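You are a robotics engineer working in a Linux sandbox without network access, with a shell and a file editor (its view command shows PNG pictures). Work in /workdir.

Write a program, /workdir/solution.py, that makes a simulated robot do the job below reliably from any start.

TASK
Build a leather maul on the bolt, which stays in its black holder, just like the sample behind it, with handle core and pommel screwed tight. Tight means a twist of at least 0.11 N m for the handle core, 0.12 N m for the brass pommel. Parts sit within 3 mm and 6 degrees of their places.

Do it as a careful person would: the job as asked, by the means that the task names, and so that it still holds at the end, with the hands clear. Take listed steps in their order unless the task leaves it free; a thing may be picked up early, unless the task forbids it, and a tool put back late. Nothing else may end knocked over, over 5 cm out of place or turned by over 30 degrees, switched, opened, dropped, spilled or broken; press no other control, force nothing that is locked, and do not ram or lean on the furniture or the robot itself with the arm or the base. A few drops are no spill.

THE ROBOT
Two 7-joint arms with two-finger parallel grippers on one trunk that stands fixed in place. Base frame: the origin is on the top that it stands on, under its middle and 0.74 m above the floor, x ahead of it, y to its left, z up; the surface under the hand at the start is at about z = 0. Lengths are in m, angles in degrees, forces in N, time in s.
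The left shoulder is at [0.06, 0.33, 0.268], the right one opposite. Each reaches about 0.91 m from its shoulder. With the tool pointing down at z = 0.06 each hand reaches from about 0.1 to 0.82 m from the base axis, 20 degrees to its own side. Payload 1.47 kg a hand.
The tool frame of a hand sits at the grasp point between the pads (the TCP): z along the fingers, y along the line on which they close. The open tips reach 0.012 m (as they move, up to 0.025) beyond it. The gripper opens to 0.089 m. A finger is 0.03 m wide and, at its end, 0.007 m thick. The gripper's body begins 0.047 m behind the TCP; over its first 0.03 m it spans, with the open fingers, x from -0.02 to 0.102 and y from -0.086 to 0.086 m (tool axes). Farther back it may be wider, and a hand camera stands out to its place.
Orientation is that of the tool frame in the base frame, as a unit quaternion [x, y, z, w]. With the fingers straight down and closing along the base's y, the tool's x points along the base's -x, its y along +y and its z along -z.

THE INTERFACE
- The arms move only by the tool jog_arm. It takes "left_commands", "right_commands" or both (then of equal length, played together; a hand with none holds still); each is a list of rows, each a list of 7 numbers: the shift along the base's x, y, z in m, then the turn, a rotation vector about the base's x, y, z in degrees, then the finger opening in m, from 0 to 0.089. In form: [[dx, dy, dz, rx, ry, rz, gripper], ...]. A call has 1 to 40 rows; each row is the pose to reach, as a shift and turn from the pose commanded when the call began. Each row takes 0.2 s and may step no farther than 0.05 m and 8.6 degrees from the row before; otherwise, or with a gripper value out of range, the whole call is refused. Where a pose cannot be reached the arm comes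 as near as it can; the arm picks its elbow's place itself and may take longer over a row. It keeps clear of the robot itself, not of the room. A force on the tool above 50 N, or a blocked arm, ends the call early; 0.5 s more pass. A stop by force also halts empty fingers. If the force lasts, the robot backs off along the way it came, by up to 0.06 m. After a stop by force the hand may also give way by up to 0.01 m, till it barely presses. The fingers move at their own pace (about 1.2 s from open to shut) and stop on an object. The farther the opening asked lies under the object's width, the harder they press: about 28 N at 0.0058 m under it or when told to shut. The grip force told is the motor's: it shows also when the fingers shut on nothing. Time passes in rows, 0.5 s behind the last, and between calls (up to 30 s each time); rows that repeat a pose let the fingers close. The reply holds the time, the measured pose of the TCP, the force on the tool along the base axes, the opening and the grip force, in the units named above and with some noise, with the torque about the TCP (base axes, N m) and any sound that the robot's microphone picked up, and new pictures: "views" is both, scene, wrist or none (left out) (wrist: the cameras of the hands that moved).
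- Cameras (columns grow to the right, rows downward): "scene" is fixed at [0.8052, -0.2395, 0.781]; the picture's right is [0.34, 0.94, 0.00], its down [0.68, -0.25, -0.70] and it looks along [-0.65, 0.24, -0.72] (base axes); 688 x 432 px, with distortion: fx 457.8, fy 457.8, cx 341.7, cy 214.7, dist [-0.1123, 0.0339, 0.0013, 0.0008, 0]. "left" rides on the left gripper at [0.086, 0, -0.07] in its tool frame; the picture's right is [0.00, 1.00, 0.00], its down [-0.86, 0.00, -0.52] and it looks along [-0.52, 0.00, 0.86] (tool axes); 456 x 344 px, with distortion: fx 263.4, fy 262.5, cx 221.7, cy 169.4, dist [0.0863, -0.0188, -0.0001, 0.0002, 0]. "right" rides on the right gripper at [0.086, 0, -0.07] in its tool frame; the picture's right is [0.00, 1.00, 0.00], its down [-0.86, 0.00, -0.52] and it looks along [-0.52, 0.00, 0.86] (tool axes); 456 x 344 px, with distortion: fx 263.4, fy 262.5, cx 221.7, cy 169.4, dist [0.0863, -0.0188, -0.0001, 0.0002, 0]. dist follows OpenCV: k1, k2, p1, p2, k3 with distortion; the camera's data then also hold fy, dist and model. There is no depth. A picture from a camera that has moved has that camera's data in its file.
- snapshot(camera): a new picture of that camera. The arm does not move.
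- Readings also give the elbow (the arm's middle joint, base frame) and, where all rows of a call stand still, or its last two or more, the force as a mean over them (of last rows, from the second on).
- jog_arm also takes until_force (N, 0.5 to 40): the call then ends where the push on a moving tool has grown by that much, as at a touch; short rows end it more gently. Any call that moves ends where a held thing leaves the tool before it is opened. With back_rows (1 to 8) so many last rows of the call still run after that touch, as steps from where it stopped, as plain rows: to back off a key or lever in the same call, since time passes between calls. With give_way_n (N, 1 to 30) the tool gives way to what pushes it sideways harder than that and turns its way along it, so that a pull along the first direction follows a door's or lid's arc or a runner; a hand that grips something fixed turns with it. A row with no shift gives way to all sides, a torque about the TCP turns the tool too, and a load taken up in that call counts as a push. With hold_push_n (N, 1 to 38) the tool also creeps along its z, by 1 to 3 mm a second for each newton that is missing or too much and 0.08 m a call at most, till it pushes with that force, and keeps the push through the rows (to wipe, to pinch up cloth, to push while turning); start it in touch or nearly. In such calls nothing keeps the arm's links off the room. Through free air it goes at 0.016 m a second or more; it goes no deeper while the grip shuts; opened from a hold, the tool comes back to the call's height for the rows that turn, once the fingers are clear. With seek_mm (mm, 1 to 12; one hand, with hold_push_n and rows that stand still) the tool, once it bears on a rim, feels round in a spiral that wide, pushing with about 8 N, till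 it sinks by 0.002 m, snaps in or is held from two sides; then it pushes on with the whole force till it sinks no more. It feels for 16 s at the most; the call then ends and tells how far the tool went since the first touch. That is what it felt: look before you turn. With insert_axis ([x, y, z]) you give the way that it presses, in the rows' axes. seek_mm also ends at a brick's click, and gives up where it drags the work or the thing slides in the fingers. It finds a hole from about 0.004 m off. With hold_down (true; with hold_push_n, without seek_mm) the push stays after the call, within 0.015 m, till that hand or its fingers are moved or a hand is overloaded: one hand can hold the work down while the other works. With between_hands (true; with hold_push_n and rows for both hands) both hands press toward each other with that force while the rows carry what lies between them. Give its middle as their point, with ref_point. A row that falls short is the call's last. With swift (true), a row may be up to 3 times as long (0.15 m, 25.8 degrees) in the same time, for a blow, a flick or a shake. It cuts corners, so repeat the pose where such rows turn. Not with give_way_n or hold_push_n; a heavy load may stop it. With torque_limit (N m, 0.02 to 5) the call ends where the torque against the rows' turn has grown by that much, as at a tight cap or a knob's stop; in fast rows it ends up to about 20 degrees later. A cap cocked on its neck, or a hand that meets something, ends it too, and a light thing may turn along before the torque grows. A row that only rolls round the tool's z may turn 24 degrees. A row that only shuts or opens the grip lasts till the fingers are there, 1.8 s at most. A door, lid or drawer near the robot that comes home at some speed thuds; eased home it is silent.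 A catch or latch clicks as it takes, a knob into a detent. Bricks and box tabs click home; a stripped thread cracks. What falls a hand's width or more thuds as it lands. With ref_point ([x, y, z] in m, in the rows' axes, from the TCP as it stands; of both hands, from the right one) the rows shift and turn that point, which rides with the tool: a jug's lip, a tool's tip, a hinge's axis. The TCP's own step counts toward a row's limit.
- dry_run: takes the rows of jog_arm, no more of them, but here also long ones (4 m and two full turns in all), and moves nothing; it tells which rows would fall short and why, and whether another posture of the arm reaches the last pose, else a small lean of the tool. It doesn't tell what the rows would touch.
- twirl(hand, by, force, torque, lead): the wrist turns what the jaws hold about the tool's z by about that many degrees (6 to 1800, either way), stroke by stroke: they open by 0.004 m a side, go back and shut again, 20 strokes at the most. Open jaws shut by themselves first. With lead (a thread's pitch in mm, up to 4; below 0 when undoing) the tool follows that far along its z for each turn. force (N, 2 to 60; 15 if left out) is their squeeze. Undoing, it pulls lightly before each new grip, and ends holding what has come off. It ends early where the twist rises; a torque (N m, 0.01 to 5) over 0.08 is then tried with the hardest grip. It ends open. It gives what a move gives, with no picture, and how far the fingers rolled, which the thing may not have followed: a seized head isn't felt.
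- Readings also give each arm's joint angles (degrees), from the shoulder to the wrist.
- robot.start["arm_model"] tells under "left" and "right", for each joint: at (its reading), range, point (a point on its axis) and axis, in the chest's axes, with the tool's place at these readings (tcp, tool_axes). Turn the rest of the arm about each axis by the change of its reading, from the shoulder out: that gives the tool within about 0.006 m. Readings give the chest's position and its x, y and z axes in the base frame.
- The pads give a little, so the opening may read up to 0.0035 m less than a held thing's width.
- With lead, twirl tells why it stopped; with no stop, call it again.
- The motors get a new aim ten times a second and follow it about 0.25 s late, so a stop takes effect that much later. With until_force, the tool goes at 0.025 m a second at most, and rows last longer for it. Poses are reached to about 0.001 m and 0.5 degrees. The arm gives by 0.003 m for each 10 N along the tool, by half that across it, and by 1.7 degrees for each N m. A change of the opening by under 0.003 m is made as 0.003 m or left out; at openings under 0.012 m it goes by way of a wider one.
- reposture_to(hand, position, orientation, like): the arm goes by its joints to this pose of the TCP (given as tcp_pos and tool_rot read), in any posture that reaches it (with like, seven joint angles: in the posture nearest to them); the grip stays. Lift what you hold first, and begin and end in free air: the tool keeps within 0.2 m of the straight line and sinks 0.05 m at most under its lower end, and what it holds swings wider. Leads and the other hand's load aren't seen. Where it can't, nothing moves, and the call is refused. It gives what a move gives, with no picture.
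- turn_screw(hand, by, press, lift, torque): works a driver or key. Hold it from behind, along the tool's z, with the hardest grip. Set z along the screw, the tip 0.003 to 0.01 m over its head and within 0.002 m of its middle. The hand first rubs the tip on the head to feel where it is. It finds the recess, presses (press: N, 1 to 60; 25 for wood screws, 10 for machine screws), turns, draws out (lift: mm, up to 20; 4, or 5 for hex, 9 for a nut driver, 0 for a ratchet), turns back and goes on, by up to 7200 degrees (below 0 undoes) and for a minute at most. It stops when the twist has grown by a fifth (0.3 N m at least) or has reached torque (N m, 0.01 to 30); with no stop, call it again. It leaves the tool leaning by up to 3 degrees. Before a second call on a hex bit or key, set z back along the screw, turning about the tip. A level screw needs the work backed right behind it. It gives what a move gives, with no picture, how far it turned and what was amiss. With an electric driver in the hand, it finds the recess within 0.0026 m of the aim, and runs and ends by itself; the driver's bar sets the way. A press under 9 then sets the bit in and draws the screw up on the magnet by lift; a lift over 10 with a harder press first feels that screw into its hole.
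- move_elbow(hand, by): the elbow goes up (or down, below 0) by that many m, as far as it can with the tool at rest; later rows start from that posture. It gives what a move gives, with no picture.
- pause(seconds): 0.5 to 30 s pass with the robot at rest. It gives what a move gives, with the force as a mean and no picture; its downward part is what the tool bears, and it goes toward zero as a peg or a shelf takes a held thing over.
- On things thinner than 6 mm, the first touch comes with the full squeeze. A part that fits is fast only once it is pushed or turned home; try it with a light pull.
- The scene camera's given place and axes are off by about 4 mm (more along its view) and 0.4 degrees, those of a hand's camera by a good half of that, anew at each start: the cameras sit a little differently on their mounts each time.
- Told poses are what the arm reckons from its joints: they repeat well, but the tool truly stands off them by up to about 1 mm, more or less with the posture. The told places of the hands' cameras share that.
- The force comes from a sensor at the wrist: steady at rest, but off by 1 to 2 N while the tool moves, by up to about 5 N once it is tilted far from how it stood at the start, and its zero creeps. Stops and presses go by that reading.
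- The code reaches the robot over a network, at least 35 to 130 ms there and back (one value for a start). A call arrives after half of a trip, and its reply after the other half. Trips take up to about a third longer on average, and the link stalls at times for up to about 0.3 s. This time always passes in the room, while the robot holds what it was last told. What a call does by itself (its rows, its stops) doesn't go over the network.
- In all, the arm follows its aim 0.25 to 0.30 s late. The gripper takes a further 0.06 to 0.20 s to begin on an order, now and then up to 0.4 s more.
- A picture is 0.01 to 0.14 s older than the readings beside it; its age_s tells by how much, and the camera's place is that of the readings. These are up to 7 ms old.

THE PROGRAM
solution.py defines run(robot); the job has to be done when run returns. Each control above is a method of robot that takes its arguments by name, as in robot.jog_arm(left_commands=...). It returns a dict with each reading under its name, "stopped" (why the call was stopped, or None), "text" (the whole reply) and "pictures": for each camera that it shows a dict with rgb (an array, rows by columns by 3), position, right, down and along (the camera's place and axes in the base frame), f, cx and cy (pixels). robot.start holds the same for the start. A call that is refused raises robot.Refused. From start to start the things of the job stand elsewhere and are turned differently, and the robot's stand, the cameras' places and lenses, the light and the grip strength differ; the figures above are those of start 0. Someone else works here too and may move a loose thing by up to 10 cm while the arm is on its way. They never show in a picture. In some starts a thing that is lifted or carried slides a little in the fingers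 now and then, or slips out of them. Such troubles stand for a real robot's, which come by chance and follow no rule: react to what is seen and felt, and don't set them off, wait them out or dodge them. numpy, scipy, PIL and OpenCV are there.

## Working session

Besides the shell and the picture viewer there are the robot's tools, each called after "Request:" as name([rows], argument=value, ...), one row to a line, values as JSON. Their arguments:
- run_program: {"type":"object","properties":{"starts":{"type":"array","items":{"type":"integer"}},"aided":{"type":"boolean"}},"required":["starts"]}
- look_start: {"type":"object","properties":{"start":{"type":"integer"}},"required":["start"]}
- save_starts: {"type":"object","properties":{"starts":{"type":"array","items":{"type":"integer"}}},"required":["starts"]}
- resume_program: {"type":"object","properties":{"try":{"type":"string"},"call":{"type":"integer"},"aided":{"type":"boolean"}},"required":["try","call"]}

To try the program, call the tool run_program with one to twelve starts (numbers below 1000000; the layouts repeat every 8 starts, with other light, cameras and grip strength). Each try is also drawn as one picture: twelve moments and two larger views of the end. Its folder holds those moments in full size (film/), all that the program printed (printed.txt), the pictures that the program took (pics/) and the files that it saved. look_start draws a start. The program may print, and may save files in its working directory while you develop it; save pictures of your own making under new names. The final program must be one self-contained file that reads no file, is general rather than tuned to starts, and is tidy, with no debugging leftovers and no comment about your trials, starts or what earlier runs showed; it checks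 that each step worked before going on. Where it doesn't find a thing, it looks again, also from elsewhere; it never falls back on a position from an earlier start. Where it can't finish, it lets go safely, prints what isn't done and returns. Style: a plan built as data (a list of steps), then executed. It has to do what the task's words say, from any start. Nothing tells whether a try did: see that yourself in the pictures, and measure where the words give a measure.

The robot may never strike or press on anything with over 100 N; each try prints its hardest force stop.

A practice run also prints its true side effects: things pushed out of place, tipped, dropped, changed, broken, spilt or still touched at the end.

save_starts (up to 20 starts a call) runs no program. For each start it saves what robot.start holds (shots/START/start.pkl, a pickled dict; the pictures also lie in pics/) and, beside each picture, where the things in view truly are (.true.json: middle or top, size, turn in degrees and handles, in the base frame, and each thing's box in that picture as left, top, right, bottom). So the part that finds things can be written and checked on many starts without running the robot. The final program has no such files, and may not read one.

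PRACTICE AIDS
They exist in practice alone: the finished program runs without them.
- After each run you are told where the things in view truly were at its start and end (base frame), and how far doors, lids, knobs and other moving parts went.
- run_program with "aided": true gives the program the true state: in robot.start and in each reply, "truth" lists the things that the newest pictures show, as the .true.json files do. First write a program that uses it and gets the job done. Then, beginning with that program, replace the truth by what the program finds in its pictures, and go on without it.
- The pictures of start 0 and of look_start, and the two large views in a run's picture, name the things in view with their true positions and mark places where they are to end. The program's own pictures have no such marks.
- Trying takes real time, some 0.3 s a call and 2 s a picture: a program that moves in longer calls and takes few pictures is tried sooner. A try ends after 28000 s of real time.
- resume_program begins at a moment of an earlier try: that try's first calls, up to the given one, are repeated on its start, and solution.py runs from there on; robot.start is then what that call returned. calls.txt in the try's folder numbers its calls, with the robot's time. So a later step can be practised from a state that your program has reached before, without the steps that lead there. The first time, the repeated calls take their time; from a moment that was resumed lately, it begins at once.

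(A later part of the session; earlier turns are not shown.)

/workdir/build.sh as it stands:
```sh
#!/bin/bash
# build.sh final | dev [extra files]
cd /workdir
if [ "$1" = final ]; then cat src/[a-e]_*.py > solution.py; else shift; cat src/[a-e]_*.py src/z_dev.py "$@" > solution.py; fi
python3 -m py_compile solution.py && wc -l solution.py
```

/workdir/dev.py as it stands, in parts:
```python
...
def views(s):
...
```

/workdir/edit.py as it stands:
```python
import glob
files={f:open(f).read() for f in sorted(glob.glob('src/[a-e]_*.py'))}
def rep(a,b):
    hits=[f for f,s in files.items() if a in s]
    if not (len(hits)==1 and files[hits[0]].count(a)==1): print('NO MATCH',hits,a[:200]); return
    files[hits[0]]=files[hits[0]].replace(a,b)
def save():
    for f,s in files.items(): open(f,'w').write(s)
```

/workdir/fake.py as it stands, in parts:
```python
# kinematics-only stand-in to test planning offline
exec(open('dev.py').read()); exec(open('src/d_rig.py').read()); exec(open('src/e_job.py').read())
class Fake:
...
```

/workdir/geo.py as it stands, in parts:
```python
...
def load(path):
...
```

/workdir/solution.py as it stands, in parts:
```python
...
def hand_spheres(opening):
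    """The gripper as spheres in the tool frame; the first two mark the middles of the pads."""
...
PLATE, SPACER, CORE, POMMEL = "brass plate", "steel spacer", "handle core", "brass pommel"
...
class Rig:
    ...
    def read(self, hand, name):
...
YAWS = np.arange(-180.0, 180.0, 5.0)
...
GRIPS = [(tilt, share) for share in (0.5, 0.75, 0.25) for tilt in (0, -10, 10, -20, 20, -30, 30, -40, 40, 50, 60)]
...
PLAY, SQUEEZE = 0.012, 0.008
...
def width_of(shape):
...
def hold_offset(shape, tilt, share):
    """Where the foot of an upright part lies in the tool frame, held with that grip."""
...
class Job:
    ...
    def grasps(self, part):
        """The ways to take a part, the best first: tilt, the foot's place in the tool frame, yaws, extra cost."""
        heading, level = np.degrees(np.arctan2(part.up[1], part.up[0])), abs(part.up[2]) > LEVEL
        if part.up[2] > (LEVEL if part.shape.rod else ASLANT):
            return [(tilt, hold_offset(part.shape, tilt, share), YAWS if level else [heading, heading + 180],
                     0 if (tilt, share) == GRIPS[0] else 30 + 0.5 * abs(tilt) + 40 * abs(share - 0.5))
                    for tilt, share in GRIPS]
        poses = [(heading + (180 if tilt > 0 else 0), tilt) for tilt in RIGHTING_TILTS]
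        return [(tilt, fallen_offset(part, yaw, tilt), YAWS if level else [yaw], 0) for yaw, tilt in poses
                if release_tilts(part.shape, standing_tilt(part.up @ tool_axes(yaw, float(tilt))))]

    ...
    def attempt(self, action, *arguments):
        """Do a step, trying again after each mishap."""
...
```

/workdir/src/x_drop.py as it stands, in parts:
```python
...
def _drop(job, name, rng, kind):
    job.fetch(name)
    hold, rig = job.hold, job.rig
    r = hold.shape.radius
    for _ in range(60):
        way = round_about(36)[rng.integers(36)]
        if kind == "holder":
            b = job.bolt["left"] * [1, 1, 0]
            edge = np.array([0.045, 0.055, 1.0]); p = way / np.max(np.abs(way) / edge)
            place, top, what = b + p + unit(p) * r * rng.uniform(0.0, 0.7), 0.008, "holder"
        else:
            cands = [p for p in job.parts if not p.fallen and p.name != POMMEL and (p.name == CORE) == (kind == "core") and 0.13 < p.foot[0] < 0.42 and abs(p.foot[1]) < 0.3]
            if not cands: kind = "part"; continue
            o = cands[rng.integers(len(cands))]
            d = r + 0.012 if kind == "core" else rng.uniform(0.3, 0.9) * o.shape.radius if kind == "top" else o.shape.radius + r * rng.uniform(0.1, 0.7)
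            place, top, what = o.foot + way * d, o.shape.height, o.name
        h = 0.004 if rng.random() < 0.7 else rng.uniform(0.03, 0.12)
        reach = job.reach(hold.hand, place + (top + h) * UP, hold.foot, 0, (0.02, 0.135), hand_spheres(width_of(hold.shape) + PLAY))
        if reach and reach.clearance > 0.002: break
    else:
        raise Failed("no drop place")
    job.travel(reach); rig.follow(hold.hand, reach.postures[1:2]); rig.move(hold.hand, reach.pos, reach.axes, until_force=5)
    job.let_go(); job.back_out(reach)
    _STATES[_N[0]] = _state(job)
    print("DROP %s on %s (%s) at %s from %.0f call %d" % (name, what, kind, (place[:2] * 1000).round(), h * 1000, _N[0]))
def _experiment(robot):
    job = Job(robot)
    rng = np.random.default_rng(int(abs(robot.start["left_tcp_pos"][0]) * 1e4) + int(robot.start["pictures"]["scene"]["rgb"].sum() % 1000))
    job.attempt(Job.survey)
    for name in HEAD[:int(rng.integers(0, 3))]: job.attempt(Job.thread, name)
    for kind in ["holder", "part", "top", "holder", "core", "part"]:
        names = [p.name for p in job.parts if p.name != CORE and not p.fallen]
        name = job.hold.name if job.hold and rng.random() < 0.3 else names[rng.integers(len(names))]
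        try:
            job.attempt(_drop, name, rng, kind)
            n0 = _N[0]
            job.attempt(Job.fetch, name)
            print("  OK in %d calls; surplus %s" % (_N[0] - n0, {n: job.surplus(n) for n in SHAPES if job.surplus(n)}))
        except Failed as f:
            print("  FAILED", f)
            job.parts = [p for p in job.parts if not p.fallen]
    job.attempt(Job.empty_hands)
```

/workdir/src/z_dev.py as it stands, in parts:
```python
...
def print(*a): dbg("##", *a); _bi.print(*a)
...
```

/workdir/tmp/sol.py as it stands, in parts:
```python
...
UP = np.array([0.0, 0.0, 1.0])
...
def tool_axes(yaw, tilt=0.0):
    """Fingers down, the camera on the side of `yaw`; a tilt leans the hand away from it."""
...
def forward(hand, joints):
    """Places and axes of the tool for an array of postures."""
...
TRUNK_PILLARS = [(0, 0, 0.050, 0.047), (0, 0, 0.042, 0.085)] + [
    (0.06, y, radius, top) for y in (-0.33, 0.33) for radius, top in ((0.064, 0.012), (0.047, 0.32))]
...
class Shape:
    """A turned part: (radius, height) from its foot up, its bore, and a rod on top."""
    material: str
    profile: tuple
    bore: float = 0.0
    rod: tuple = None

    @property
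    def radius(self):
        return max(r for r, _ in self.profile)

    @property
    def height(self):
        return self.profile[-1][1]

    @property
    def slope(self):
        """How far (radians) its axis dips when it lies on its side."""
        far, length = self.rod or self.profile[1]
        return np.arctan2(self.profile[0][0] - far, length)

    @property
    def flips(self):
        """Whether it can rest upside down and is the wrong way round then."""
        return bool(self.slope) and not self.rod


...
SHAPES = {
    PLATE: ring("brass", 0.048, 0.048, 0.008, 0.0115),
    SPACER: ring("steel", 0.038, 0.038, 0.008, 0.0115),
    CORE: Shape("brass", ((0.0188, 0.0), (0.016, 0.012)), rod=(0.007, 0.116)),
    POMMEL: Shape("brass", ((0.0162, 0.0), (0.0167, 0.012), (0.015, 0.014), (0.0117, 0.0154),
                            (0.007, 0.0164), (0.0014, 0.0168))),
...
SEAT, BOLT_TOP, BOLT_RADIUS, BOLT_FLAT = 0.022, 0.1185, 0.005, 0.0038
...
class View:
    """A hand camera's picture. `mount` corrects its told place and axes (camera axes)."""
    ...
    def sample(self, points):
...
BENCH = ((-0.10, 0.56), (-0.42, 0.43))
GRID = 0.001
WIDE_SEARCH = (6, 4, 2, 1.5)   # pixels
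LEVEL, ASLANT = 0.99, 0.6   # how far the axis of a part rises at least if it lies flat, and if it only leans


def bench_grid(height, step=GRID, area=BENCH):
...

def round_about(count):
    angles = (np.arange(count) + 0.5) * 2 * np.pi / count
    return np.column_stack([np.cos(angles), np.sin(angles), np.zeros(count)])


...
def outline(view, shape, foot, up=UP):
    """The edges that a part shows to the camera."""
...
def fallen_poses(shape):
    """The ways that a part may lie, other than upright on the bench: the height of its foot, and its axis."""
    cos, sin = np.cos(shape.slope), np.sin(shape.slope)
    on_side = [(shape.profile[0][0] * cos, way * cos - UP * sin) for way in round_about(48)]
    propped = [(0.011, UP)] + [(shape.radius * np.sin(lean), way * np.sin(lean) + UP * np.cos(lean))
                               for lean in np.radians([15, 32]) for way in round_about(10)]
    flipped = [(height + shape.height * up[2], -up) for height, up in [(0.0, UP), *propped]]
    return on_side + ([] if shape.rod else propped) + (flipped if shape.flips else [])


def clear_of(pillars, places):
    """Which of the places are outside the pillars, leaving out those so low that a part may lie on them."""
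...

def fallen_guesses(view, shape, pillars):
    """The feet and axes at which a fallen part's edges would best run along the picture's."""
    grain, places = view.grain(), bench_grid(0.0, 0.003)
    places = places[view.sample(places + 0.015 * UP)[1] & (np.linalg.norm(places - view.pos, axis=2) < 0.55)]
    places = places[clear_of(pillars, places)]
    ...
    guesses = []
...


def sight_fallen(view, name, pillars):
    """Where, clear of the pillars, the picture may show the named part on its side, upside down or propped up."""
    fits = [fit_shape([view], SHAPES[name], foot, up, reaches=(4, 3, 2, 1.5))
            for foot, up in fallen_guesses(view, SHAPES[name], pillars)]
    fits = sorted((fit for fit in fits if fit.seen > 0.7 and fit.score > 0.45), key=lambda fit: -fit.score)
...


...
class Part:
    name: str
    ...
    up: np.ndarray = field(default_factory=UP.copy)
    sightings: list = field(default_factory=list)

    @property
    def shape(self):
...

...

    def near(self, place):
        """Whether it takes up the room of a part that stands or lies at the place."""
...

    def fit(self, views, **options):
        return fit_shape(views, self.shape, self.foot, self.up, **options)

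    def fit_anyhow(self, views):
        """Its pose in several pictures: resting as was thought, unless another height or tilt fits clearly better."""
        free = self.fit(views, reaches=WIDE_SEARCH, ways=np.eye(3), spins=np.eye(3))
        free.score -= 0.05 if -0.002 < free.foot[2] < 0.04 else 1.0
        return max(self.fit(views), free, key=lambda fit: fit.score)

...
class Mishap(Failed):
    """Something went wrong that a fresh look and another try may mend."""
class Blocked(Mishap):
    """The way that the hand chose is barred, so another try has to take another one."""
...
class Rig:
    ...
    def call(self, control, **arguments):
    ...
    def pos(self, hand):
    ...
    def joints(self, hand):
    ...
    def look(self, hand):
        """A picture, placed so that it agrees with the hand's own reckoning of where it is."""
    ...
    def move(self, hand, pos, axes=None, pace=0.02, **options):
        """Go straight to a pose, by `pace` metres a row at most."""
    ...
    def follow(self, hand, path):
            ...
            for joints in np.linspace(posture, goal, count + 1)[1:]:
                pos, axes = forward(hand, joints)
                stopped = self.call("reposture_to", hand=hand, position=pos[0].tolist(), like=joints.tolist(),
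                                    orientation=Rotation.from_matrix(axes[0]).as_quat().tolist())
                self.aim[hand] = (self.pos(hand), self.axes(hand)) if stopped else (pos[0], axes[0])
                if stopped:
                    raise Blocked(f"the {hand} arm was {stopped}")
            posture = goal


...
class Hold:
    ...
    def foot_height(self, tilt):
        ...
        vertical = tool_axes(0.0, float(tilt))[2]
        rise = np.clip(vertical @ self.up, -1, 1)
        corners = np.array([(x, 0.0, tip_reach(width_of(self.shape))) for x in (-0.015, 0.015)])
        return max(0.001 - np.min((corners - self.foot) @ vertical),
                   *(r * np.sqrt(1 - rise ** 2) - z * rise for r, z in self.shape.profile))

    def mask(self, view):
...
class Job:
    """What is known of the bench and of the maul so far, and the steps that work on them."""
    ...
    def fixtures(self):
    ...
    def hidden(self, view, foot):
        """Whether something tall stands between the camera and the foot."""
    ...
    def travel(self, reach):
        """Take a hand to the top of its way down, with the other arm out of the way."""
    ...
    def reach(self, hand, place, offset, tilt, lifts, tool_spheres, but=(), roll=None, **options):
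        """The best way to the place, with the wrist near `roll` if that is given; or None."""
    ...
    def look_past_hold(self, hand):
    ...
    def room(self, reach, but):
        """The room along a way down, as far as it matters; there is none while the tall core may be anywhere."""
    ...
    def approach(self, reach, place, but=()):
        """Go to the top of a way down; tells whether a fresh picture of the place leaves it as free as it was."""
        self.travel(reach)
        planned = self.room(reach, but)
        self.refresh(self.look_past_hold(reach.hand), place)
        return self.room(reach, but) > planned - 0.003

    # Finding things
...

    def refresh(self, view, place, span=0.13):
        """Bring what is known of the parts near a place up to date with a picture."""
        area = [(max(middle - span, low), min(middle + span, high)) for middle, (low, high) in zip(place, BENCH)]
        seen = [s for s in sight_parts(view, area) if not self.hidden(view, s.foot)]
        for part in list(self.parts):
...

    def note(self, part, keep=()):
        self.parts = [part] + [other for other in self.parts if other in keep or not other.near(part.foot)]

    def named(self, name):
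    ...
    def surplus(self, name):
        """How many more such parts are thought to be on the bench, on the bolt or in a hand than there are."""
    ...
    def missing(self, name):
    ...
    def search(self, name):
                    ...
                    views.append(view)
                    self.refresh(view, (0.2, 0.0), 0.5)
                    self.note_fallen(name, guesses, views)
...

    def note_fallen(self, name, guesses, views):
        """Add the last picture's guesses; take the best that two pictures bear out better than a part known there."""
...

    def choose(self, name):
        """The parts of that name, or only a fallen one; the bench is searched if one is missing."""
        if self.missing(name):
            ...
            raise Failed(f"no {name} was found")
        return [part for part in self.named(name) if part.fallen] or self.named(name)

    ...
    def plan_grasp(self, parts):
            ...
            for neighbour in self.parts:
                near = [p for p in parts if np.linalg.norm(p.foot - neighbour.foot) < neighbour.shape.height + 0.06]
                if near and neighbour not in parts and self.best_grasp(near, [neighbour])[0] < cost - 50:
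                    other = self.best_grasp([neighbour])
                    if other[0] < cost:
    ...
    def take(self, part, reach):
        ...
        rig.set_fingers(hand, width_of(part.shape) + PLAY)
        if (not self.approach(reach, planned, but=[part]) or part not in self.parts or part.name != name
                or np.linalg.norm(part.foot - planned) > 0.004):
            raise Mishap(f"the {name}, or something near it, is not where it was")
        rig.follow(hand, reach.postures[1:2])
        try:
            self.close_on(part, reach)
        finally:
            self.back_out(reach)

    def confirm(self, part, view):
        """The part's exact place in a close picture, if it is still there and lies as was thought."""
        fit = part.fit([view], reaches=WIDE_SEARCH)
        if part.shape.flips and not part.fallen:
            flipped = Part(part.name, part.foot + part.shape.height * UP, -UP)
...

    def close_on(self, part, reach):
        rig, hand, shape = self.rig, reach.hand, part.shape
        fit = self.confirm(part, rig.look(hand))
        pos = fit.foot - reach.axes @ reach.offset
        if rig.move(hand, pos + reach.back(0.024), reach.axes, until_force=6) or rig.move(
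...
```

```bash
cd /workdir && cat > tmp/e2.py <<'E'
from edit import *
rep('''    @property
    def flips(self):
''','''    def rest_height(self, rise):
        """How high its foot is when it touches the bench with its axis rising that much (1 is upright)."""
        return max(r * np.sqrt(max(1 - rise ** 2, 0.0)) - z * rise for r, z in self.profile)

    @property
    def flips(self):
''')
rep('''        rise = np.clip(vertical @ self.up, -1, 1)
''','')
rep('''        return max(0.001 - np.min((corners - self.foot) @ vertical),
                   *(r * np.sqrt(1 - rise ** 2) - z * rise for r, z in self.shape.profile))
''','''        return max(0.001 - np.min((corners - self.foot) @ vertical), self.shape.rest_height(vertical @ self.up))
''')
rep('''    cos, sin = np.cos(shape.slope), np.sin(shape.slope)
    on_side = [(shape.profile[0][0] * cos, way * cos - UP * sin) for way in round_about(48)]
    propped = [(0.011, UP)] + [(shape.radius * np.sin(lean), way * np.sin(lean) + UP * np.cos(lean))
                               for lean in np.radians([15, 32]) for way in round_about(10)]
    flipped = [(height + shape.height * up[2], -up) for height, up in [(0.0, UP), *propped]]
    return on_side + ([] if shape.rod else propped) + (flipped if shape.flips else [])
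''','''    poses = [(0.0, way * np.cos(shape.slope) - UP * np.sin(shape.slope)) for way in round_about(48)]
    if not shape.rod:
        propped = [(0.011, UP)] + [(0.0, way * np.sin(lean) + UP * np.cos(lean))
                                   for lean in np.radians([15, 32]) for way in round_about(10)]
        poses += propped + [(height, -up) for height, up in [(0.0, UP), *propped] if shape.flips]
    return [(height + shape.rest_height(up[2]), up) for height, up in poses]
''')
rep('''def fallen_guesses(view, shape, pillars):''','''def fallen_guesses(view, shape, pillars, area):''')
rep('''bench_grid(0.0, 0.003)
''','''bench_grid(0.0, 0.003, area)
''')
rep('''def sight_fallen(view, name, pillars):''','''def sight_fallen(view, name, pillars, area):''')
rep('''fallen_guesses(view, SHAPES[name], pillars)]''','''fallen_guesses(view, SHAPES[name], pillars, area)]''')
rep('''        free.score -= 0.05 if -0.002 < free.foot[2] < 0.04 else 1.0
''','''        free.score -= CLEARLY if -0.002 < free.foot[2] - self.shape.rest_height(free.up[2]) < 0.018 else 1.0
''')
rep('''WIDE_SEARCH = (6, 4, 2, 1.5)   # pixels
''','''WIDE_SEARCH = (6, 4, 2, 1.5)   # pixels
CLEARLY = 0.05   # by how much one fit has to score better than another
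''')
rep('''def round_about(count):''','''def area_round(place, span):
    return [(max(middle - span, low), min(middle + span, high)) for middle, (low, high) in zip(place, BENCH)]


def round_about(count):''')
rep('''    def refresh(self, view, place, span=0.13):
        """Bring what is known of the parts near a place up to date with a picture."""
        area = [(max(middle - span, low), min(middle + span, high)) for middle, (low, high) in zip(place, BENCH)]
''','''    def refresh(self, view, area=BENCH):
        """Bring what is known of the parts in an area up to date with a picture."""
''')
rep("self.refresh(view, (0.2, 0.0), 0.5)","self.refresh(view)")
rep('''    sightings: list = field(default_factory=list)
''','''    sightings: list = field(default_factory=list)
    moved: bool = False
''')
rep('''    def note(self, part, keep=()):
''','''    def note(self, part, keep=()):
        part.moved = True
''')
rep('''        """The parts of that name, or only a fallen one; the bench is searched if one is missing."""''',
    '''        """The parts of that name, or only one that was moved; the bench is searched if one is missing."""''')
rep('''        return [part for part in self.named(name) if part.fallen] or self.named(name)''',
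    '''        return [part for part in self.named(name) if part.moved][:1] or self.named(name)''')
a=files['src/e_job.py']
i=a.index('    def note_fallen('); j=a.index('    def choose(')
files['src/e_job.py']=a[:i]+'''    def note_fallen(self, name, guesses, views, area=BENCH):
        """Add the last picture's guesses; take the best that two pictures bear out better than a part known there."""
        others = [part for part in self.parts if part.name != name and self.surplus(part.name) <= 0]
        taken = np.array(self.fixtures() + TRUNK_PILLARS + [(*part.foot[:2], 0.012, SEAT) for part in others])
        guesses += sight_fallen(views[-1], name, taken, area)
        best, least = None, 0.55
        for guess in guesses:
            showing = [view for view in views if not self.hidden(view, guess.foot)
                       and view.sample(outline(view, guess.shape, guess.foot, guess.up)[0])[1].mean() > 0.8]
            if views[-1] in showing[1:] and (fit := guess.fit_anyhow(showing)).score > least:
                found = Part(name, fit.foot, fit.up)
                rivals = [part.fit(showing).score + CLEARLY * (part.name == name)
                          for part in self.parts if part.near(found.foot) and part not in others]
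                if found.fallen and clear_of(taken, found.foot[None]).all() and fit.score > max(rivals, default=0):
                    best, least = found, fit.score
        if best:
            self.note(best, keep=others)
        return best

'''+a[j:]
rep('''        """Go to the top of a way down; tells whether a fresh picture of the place leaves it as free as it was."""
        self.travel(reach)
        planned = self.room(reach, but)
        self.refresh(self.look_past_hold(reach.hand), place)
        return self.room(reach, but) > planned - 0.003
''','''        """Go to the top of a way down; tells a picture of the place, or None if that shows less room than planned."""
        self.travel(reach)
        planned, view = self.room(reach, but), self.look_past_hold(reach.hand)
        self.refresh(view, area_round(place, 0.13))
        return view if self.room(reach, but) > planned - 0.003 else None
''')
rep('''        if (not self.approach(reach, planned, but=[part]) or part not in self.parts or part.name != name
                or np.linalg.norm(part.foot - planned) > 0.004):
''','''        view = self.approach(reach, planned, but=[part])
        if not view or part not in self.parts or part.name != name or np.linalg.norm(part.foot - planned) > 0.004:
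''')
rep('''            self.close_on(part, reach)
''','''            self.close_on(part, self.confirm(part, [view, rig.look(hand)]), reach)
''')
rep('''    def close_on(self, part, reach):
        rig, hand, shape = self.rig, reach.hand, part.shape
        fit = self.confirm(part, rig.look(hand))
''','''    def close_on(self, part, fit, reach):
        rig, hand, shape = self.rig, reach.hand, part.shape
''')
rep('''    def confirm(self, part, view):
        """The part's exact place in a close picture, if it is still there and lies as was thought."""
        fit = part.fit([view], reaches=WIDE_SEARCH)
''','''    def confirm(self, part, views):
        """The part's exact place in the last, close picture, if it is still there and lies as was thought."""
        view = views[-1]
        fit = part.fit([view], reaches=WIDE_SEARCH)
        if (part.fallen or fit.score < 0.6) and self.note_fallen(part.name, [], views, area_round(part.foot, 0.02)):
            raise Mishap(f"the {part.name} does not lie as was thought")
''')
rep('''                near = [p for p in parts if np.linalg.norm(p.foot - neighbour.foot) < neighbour.shape.height + 0.06]
''','''                near = [p for p in parts if np.linalg.norm(p.foot - neighbour.foot) < neighbour.shape.height + 0.06
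                        and not p.rests_on(neighbour)]
''')
rep('''    def fit(self, views, **options):
''','''    def rests_on(self, other):
        return self.fallen and np.hypot(*(self.foot - other.foot)[:2]) < self.shape.radius + other.shape.radius

    def fit(self, views, **options):
''')
rep('''                pos, axes = forward(hand, joints)
                stopped = self.call("reposture_to", hand=hand, position=pos[0].tolist(), like=joints.tolist(),
                                    orientation=Rotation.from_matrix(axes[0]).as_quat().tolist())
                self.aim[hand] = (self.pos(hand), self.axes(hand)) if stopped else (pos[0], axes[0])
                if stopped:
                    raise Blocked(f"the {hand} arm was {stopped}")
            posture = goal
''','''                self.reposture(hand, joints)
            posture = goal

    def reposture(self, hand, joints):
        """Take up a posture close by. If the robot refuses, rows take the hand that way, to plan anew from there."""
        places, axes = forward(hand, np.linspace(self.joints(hand), joints, 5)[1:])
        try:
            stopped = self.call("reposture_to", hand=hand, position=places[-1].tolist(), like=joints.tolist(),
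                                orientation=Rotation.from_matrix(axes[-1]).as_quat().tolist())
        except Blocked as refusal:
            if any(self.move(hand, *pose) for pose in zip(places, axes)):
                raise
            raise Mishap(str(refusal)) from refusal
        self.aim[hand] = (self.pos(hand), self.axes(hand)) if stopped else (places[-1], axes[-1])
        if stopped:
            raise Blocked(f"the {hand} arm was {stopped}")
''')
save()
E
PYTHONPATH=. python3 tmp/e2.py; awk 'length>120' src/[a-e]_*.py
cat > t_cf.py <<'E'
import sys,subprocess,pickle,time
subprocess.run('cat src/[a-e]_*.py > tmp/sol.py',shell=True); sys.path.insert(0,'tmp')
from sol import *
import sol
np.set_printoptions(precision=1,suppress=True,linewidth=200)
def mk(v):
    V=View(v['pic'],v['gap'],v['mount'],v['wood']); V.n=v['n']; return V
def job_at(v,S):
    j=Job.__new__(Job); k=max(c for c in S if c<=v['n']); s=S[k]
    j.parts=[Part(n,np.array(f)) for n,f in v['parts']]; j.built=v['built']; j.bolt=v['bolt']; j.washers=s['washers']; j.sample=np.array(s['sample']); j.surveyed=True; j.hold=None
    return j
if __name__=='__main__':
  for run in sys.argv[1:]:
    vs=pickle.load(open(f'runs/{run}/views.pkl','rb')); S=pickle.load(open(f'runs/{run}/states.pkl','rb')); out=[]
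    for a,b in zip(vs,vs[1:]):
        if b['by'] in('close_on','take') and a['by'] in ('take','look_past_hold') and b['n']-a['n']<=3:
            A,B=mk(a),mk(b); j=job_at(b,S)
            tip=B.tcp+B.tool_axes[:,2]*(B.tcp[2]-0.005)/-B.tool_axes[2,2]
            part=min(j.parts,key=lambda p:np.linalg.norm(p.foot[:2]-tip[:2]))
            z=part.foot[2]; part.foot=part.foot*[1,1,0]
            fit=part.fit([B],reaches=WIDE_SEARCH); t=time.time()
            two=part.fit([A,B]).score
            o=j.note_fallen(part.name,[],[A,B],area_round(part.foot,0.02))
            out.append('%s %.2f/%.2f'%(part.name[:7].strip(),fit.score,two)+('z%d'%(z*1000) if z else '')+(' **%d %s %s %.2f**'%(b['n'],o.foot*1000,(o.up*100).round(),o.fit([A,B]).score) if o else ''))
    print(run,'; '.join(out),'t=%.1f'%(time.time()-t),flush=True)
E
(python3 t_cf.py 039_start0 039_start1 039_start4 039_start7 > tmp/o1.txt 2>&1 & python3 t_cf.py 036_start4{0,1,2,3} > tmp/o2.txt 2>&1; wait); cat tmp/o1.txt tmp/o2.txt; grep -h "^  odd" runs/039_start[0147]/dbg.txt | cut -c7-
```

```text
039_start0 brass p 0.70/0.73; 58 mm r 0.68/0.75; 54 mm r 0.67/0.72; 54 mm r 0.19/0.41z5 **113 [175.2 -33.6   5.3] [-20.  -0.  98.] 0.72**; 54 mm r 0.71/0.77; 42 mm r 0.68/0.70; brown w 0.67/0.62; 54 mm r 0.52/0.60; brown w 0.13/0.12z11; brown w 0.32/0.30z12 **232 [ 234.9 -169.4   11. ] [  0.   0. 100.] 0.68**; brown w 0.70/0.68; brown w 0.37/0.35z4 **277 [250.4 -55.7   4.1] [  0. -30.  96.] 0.65**; brown w 0.66/0.72; brown w 0.28/0.39z4 **316 [375.3  17.4   8.5] [50. 21. 84.] 0.67**; brown w 0.73/0.74; steel s 0.71/0.76; steel s 0.77/0.76 t=1.8
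039_start1 brass p 0.77/0.76; 58 mm r 0.68/0.72; black w 0.68/0.71; black w 0.53/0.60z4; black w 0.68/0.67; tan was 0.74/0.79; tan was 0.35/0.36 **181 [322.5 238.    4.1] [16. 39. 91.] 0.66**; tan was 0.39/0.39 **194 [324.9 236.7   8.5] [16. 41. 90.] 0.67**; tan was 0.75/0.77; 54 mm r 0.79/0.76; 54 mm r 0.21/0.37 **245 [326.4 124.7  10.4] [  2.   0. 100.] 0.78**; 54 mm r 0.23/0.22z14 **252 [327.2 124.2  10.3] [  2.  -0. 100.] 0.66**; 54 mm r 0.19/0.29z11 **265 [326.3 124.6  10. ] [  2.   1. 100.] 0.75**; 54 mm r 0.74/0.78; red was 0.70/0.73; black w 0.60/0.65; red was 0.68/0.71; red was 0.47/0.34z8 **376 [376.  268.5   8.5] [  6. -28.  96.] 0.65**; red was 0.70/0.71; red was 0.71/0.74; red was 0.74/0.73 t=1.9
039_start4 brass p 0.63/0.66; brass p 0.70/0.74; 58 mm r 0.62/0.63; 58 mm r 0.30/0.21z7 **108 [219.9 -58.1   6.4] [  1. -25.  97.] 0.66**; 58 mm r 0.67/0.67; red was 0.61/0.62; red was 0.27/0.39 **176 [308.1  70.7   8.5] [23. 22. 95.] 0.75**; red was 0.76/0.77; steel s 0.77/0.74; steel s 0.31/0.40 **234 [338.7 303.   10.1] [ -3.  -3. 100.] 0.73**; steel s 0.14/0.44 **248 [338.2 302.8  10.1] [ -2.  -0. 100.] 0.80**; steel s 0.14/0.45 **262 [338.6 302.8  10.1] [ -1.   1. 100.] 0.73**; steel s 0.31/0.44 **285 [338.9 302.8  10.1] [ -3.  -4. 100.] 0.69**; steel s 0.32/0.46z10 **298 [338.8 302.8  10.1] [ -2.  -2. 100.] 0.75**; tan was 0.70/0.73; black w 0.47/0.52; tan was 0.73/0.77; 50 mm r 0.61/0.60; 50 mm r 0.19/0.20z9 **533 [ 185.5 -172.9    6.5] [-27. -17.  95.] 0.63**; 50 mm r 0.67/0.71 t=1.6
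039_start7 brass p 0.73/0.73; brown w 0.70/0.72; brown w 0.25/0.30z4; brown w 0.73/0.74; tan was 0.81/0.83; tan was 0.37/0.24z6 **150 [ 348.8 -142.8    4.1] [-20. -34.  92.] 0.57**; tan was 0.70/0.77; red was 0.64/0.68; red was 0.32/0.34z8 **224 [ 362.6 -104.1    8.5] [ 7. 49. 87.] 0.67**; red was 0.71/0.72; brown w 0.74/0.74; brown w 0.50/0.36z4 **288 [227.7 -11.5   4.1] [-31.  -9.  95.] 0.64**; brown w 0.64/0.66; brass p 0.52/0.55; brass p 0.31/0.28; brown w 0.64/0.63; brass p 0.62/0.49z4; brass p 0.73/0.61; brass p 0.61/0.62; brown w 0.59/0.58; brass p 0.30/0.31z4; brass p 0.49/0.33 t=2.6
036_start40 brass p 0.66/0.72; 58 mm r 0.67/0.73; 54 mm r 0.63/0.73; 50 mm r 0.68/0.73; 50 mm r 0.70/0.76; 46 mm r 0.73/0.78; 42 mm r 0.68/0.72; steel s 0.55/0.53; handle 0.82/0.80; black w 0.69/0.70; tan was 0.81/0.82; brown w 0.66/0.69; brown w 0.69/0.72; red was 0.68/0.73; tan was 0.67/0.68; red was 0.77/0.76; brown w 0.74/0.70; brown w 0.75/0.72; tan was 0.79/0.78; black w 0.64/0.65; brass p 0.68/0.61; brass p 0.64/0.62 t=2.4
036_start41 brass p 0.68/0.69; 58 mm r 0.74/0.66; 54 mm r 0.73/0.79; 50 mm r 0.65/0.69; 50 mm r 0.16/0.46; 50 mm r 0.67/0.72; 46 mm r 0.71/0.75; 42 mm r 0.66/0.71; steel s 0.73/0.77; handle 0.80/0.78; black w 0.67/0.70; tan was 0.68/0.76; brown w 0.68/0.73; brown w 0.69/0.72; red was 0.66/0.72; tan was 0.70/0.77; red was 0.70/0.72; brown w 0.67/0.69; brown w 0.68/0.70; tan was 0.77/0.74; tan was 0.73/0.76; black w 0.62/0.66; brass p 0.64/0.60 t=2.4
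036_start42 brass p 0.68/0.75; 58 mm r 0.72/0.77; 54 mm r 0.63/0.69; 54 mm r 0.67/0.75; 50 mm r 0.72/0.76; 46 mm r 0.68/0.75; 42 mm r 0.72/0.78; steel s 0.66/0.74; handle 0.81/0.79; black w 0.64/0.60; tan was 0.63/0.75; brown w 0.64/0.66; brown w 0.66/0.67; red was 0.71/0.71; tan was 0.77/0.82; red was 0.75/0.74; brown w 0.76/0.73; brown w 0.74/0.73; brown w 0.59/0.66; brown w 0.66/0.64; tan was 0.73/0.80; black w 0.64/0.66; brass p 0.69/0.62; brass p 0.57/0.52 t=2.1
036_start43 brass p 0.67/0.72; 58 mm r 0.70/0.74; 54 mm r 0.61/0.67; 54 mm r 0.70/0.71; 50 mm r 0.54/0.61; 50 mm r 0.57/0.64; 46 mm r 0.58/0.64; 42 mm r 0.58/0.65; steel s 0.76/0.78; handle 0.72/0.70; black w 0.54/0.64; tan was 0.70/0.75; brown w 0.65/0.70; brown w 0.57/0.58 **371 [163.3 202.8   4.1] [17.  6. 98.] 0.75**; brown w 0.64/0.65; red was 0.64/0.65; tan was 0.77/0.81; red was 0.64/0.67; brown w 0.68/0.67; brown w 0.69/0.68; brown w 0.68/0.68; tan was 0.61/0.69; black w 0.56/0.62; brass p 0.45/0.49; brass p 0.34/0.41 t=1.9
[('large rawhide disc', 173.0, -34.0, 13.0, 'tilt', 13)]
[('smallest rawhide disc', 322.0, -117.0, 15.0, 'tilt', 27)]
[('leather washer', 318.0, -219.0, 19.0, 'tilt', 0)]
[('leather washer', 236.0, -169.0, 19.0, 'tilt', 0)]
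[('leather washer', 250.0, -58.0, 10.0, 'tilt', 20)]
[('leather washer', 377.0, 19.0, 11.0, 'tilt', 27)]
[('leather washer', 389.0, 34.0, 12.0, 'tilt', 29)]
[('leather washer', 326.0, 239.0, 11.0, 'tilt', 26)]
[('leather washer', 326.0, 240.0, 11.0, 'tilt', 26)]
[('large rawhide disc', 328.0, 125.0, 17.0, 'tilt', 0)]
[('leather washer', 376.0, 268.0, 11.0, 'tilt', 27)]
[('leather washer', 374.0, 197.0, 10.0, 'tilt', 20)]
[('largest rawhide disc', 220.0, -60.0, 13.0, 'tilt', 12)]
[('leather washer', 309.0, 71.0, 11.0, 'tilt', 26)]
[('steel spacer', 338.0, 303.0, 14.0, 'tilt', 0)]
[('middling rawhide disc', 185.0, -174.0, 15.0, 'tilt', 21)]
[('leather washer', 258.0, -66.0, 9.0, 'tilt', 15)]
[('leather washer', 363.0, -101.0, 12.0, 'tilt', 30)]
[('leather washer', 225.0, -13.0, 10.0, 'tilt', 19)]
```

```bash
cd /workdir && cat > tmp/e3.py <<'E'
from edit import *
rep('''        propped = [(0.011, UP)] + [(0.0, way * np.sin(lean) + UP * np.cos(lean))
                                   for lean in np.radians([15, 32]) for way in round_about(10)]
''','''        propped = [(0.009, UP), (0.014, UP)] + [(0.0, way * np.sin(lean) + UP * np.cos(lean))
                                                for lean in np.radians([15, 30]) for way in round_about(10)]
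''')
rep('''CLEARLY = 0.05   # by how much one fit has to score better than another
''','')
rep("free.score -= CLEARLY if","free.score -= 0.05 if")
rep("score + CLEARLY * (part.name == name)","score + 0.15 * (part.name == name)")
rep("fit.score < 0.6) and self.note_fallen","fit.score < 0.5) and self.note_fallen")
rep('''            return [(tilt, hold_offset(part.shape, tilt, share), YAWS if level else [heading, heading + 180],
                     0 if (tilt, share) == GRIPS[0] else 30 + 0.5 * abs(tilt) + 40 * abs(share - 0.5))
                    for tilt, share in GRIPS]
''','''            return [(tilt, hold_offset(part.shape, tilt, share) - higher * UP @ tool_axes(0.0, float(tilt)),
                     YAWS if level else [heading, heading + 180],
                     0 if (tilt, share) == GRIPS[0] else 30 + 0.5 * abs(tilt) + 40 * abs(share - 0.5))
                    for higher in (0.0, 0.003)[:1 + part.fallen] for tilt, share in GRIPS]
''')
save()
E
PYTHONPATH=. python3 tmp/e3.py; awk 'length>120' src/[a-e]_*.py
python3 - <<'E'
s=open('src/x_drop.py').read()
s=s.replace('''    for kind in ["holder", "part", "top", "holder", "core", "part"]:''','''    for kind in ["part", "top", "core", "topple", "part", "holder"]:''')
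s=s.replace('''        try:
            job.attempt(_drop''','''        if kind == "topple": name = CORE
        try:
            job.attempt(_drop''')
s=s.replace('''        reach = job.reach(hold.hand, place + (top + h) * UP, hold.foot, 0, (0.02''','''        tilt = 0
        if kind == "topple": place, h, tilt = o.foot + way * rng.uniform(0.05, 0.11), 0.02, 35
        yaws = YAWS if not tilt else [np.degrees(np.arctan2(way[1], way[0])) + rng.uniform(-15, 15)]
        reach = job.reach(hold.hand, place + (top + h) * UP, hold.foot, tilt, (0.02''').replace("hand_spheres(width_of(hold.shape) + PLAY))\n        if reach and","hand_spheres(width_of(hold.shape) + PLAY), yaws=yaws)\n        if reach and")
s=s.replace('''(p.name == CORE) == (kind == "core") and 0.13 < p.foot[0] < 0.42 and abs(p.foot[1]) < 0.3]''','''(p.name == CORE) == (kind == "core") and 0.08 < p.foot[0] < 0.42 and abs(p.foot[1]) < 0.3]''')
open('src/x_drop.py','w').write(s)
E
./build.sh dev src/x_drop.py; python3 - <<'E'
import sys; sys.path.insert(0,'/workdir')
import solution as s, numpy as np
print(s.tool_axes(0.,35.)[:,2], s.hold_offset(s.SHAPES[s.PLATE],0,.5), s.hold_offset(s.SHAPES[s.PLATE],0,.5)-0.003*s.UP@s.tool_axes(0.,0.))
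E
rm -f dbg.txt
```

```text
2006 solution.py
[ 0.6  0.  -0.8] [-0.  0.  0.] [-0.  0.  0.]
```

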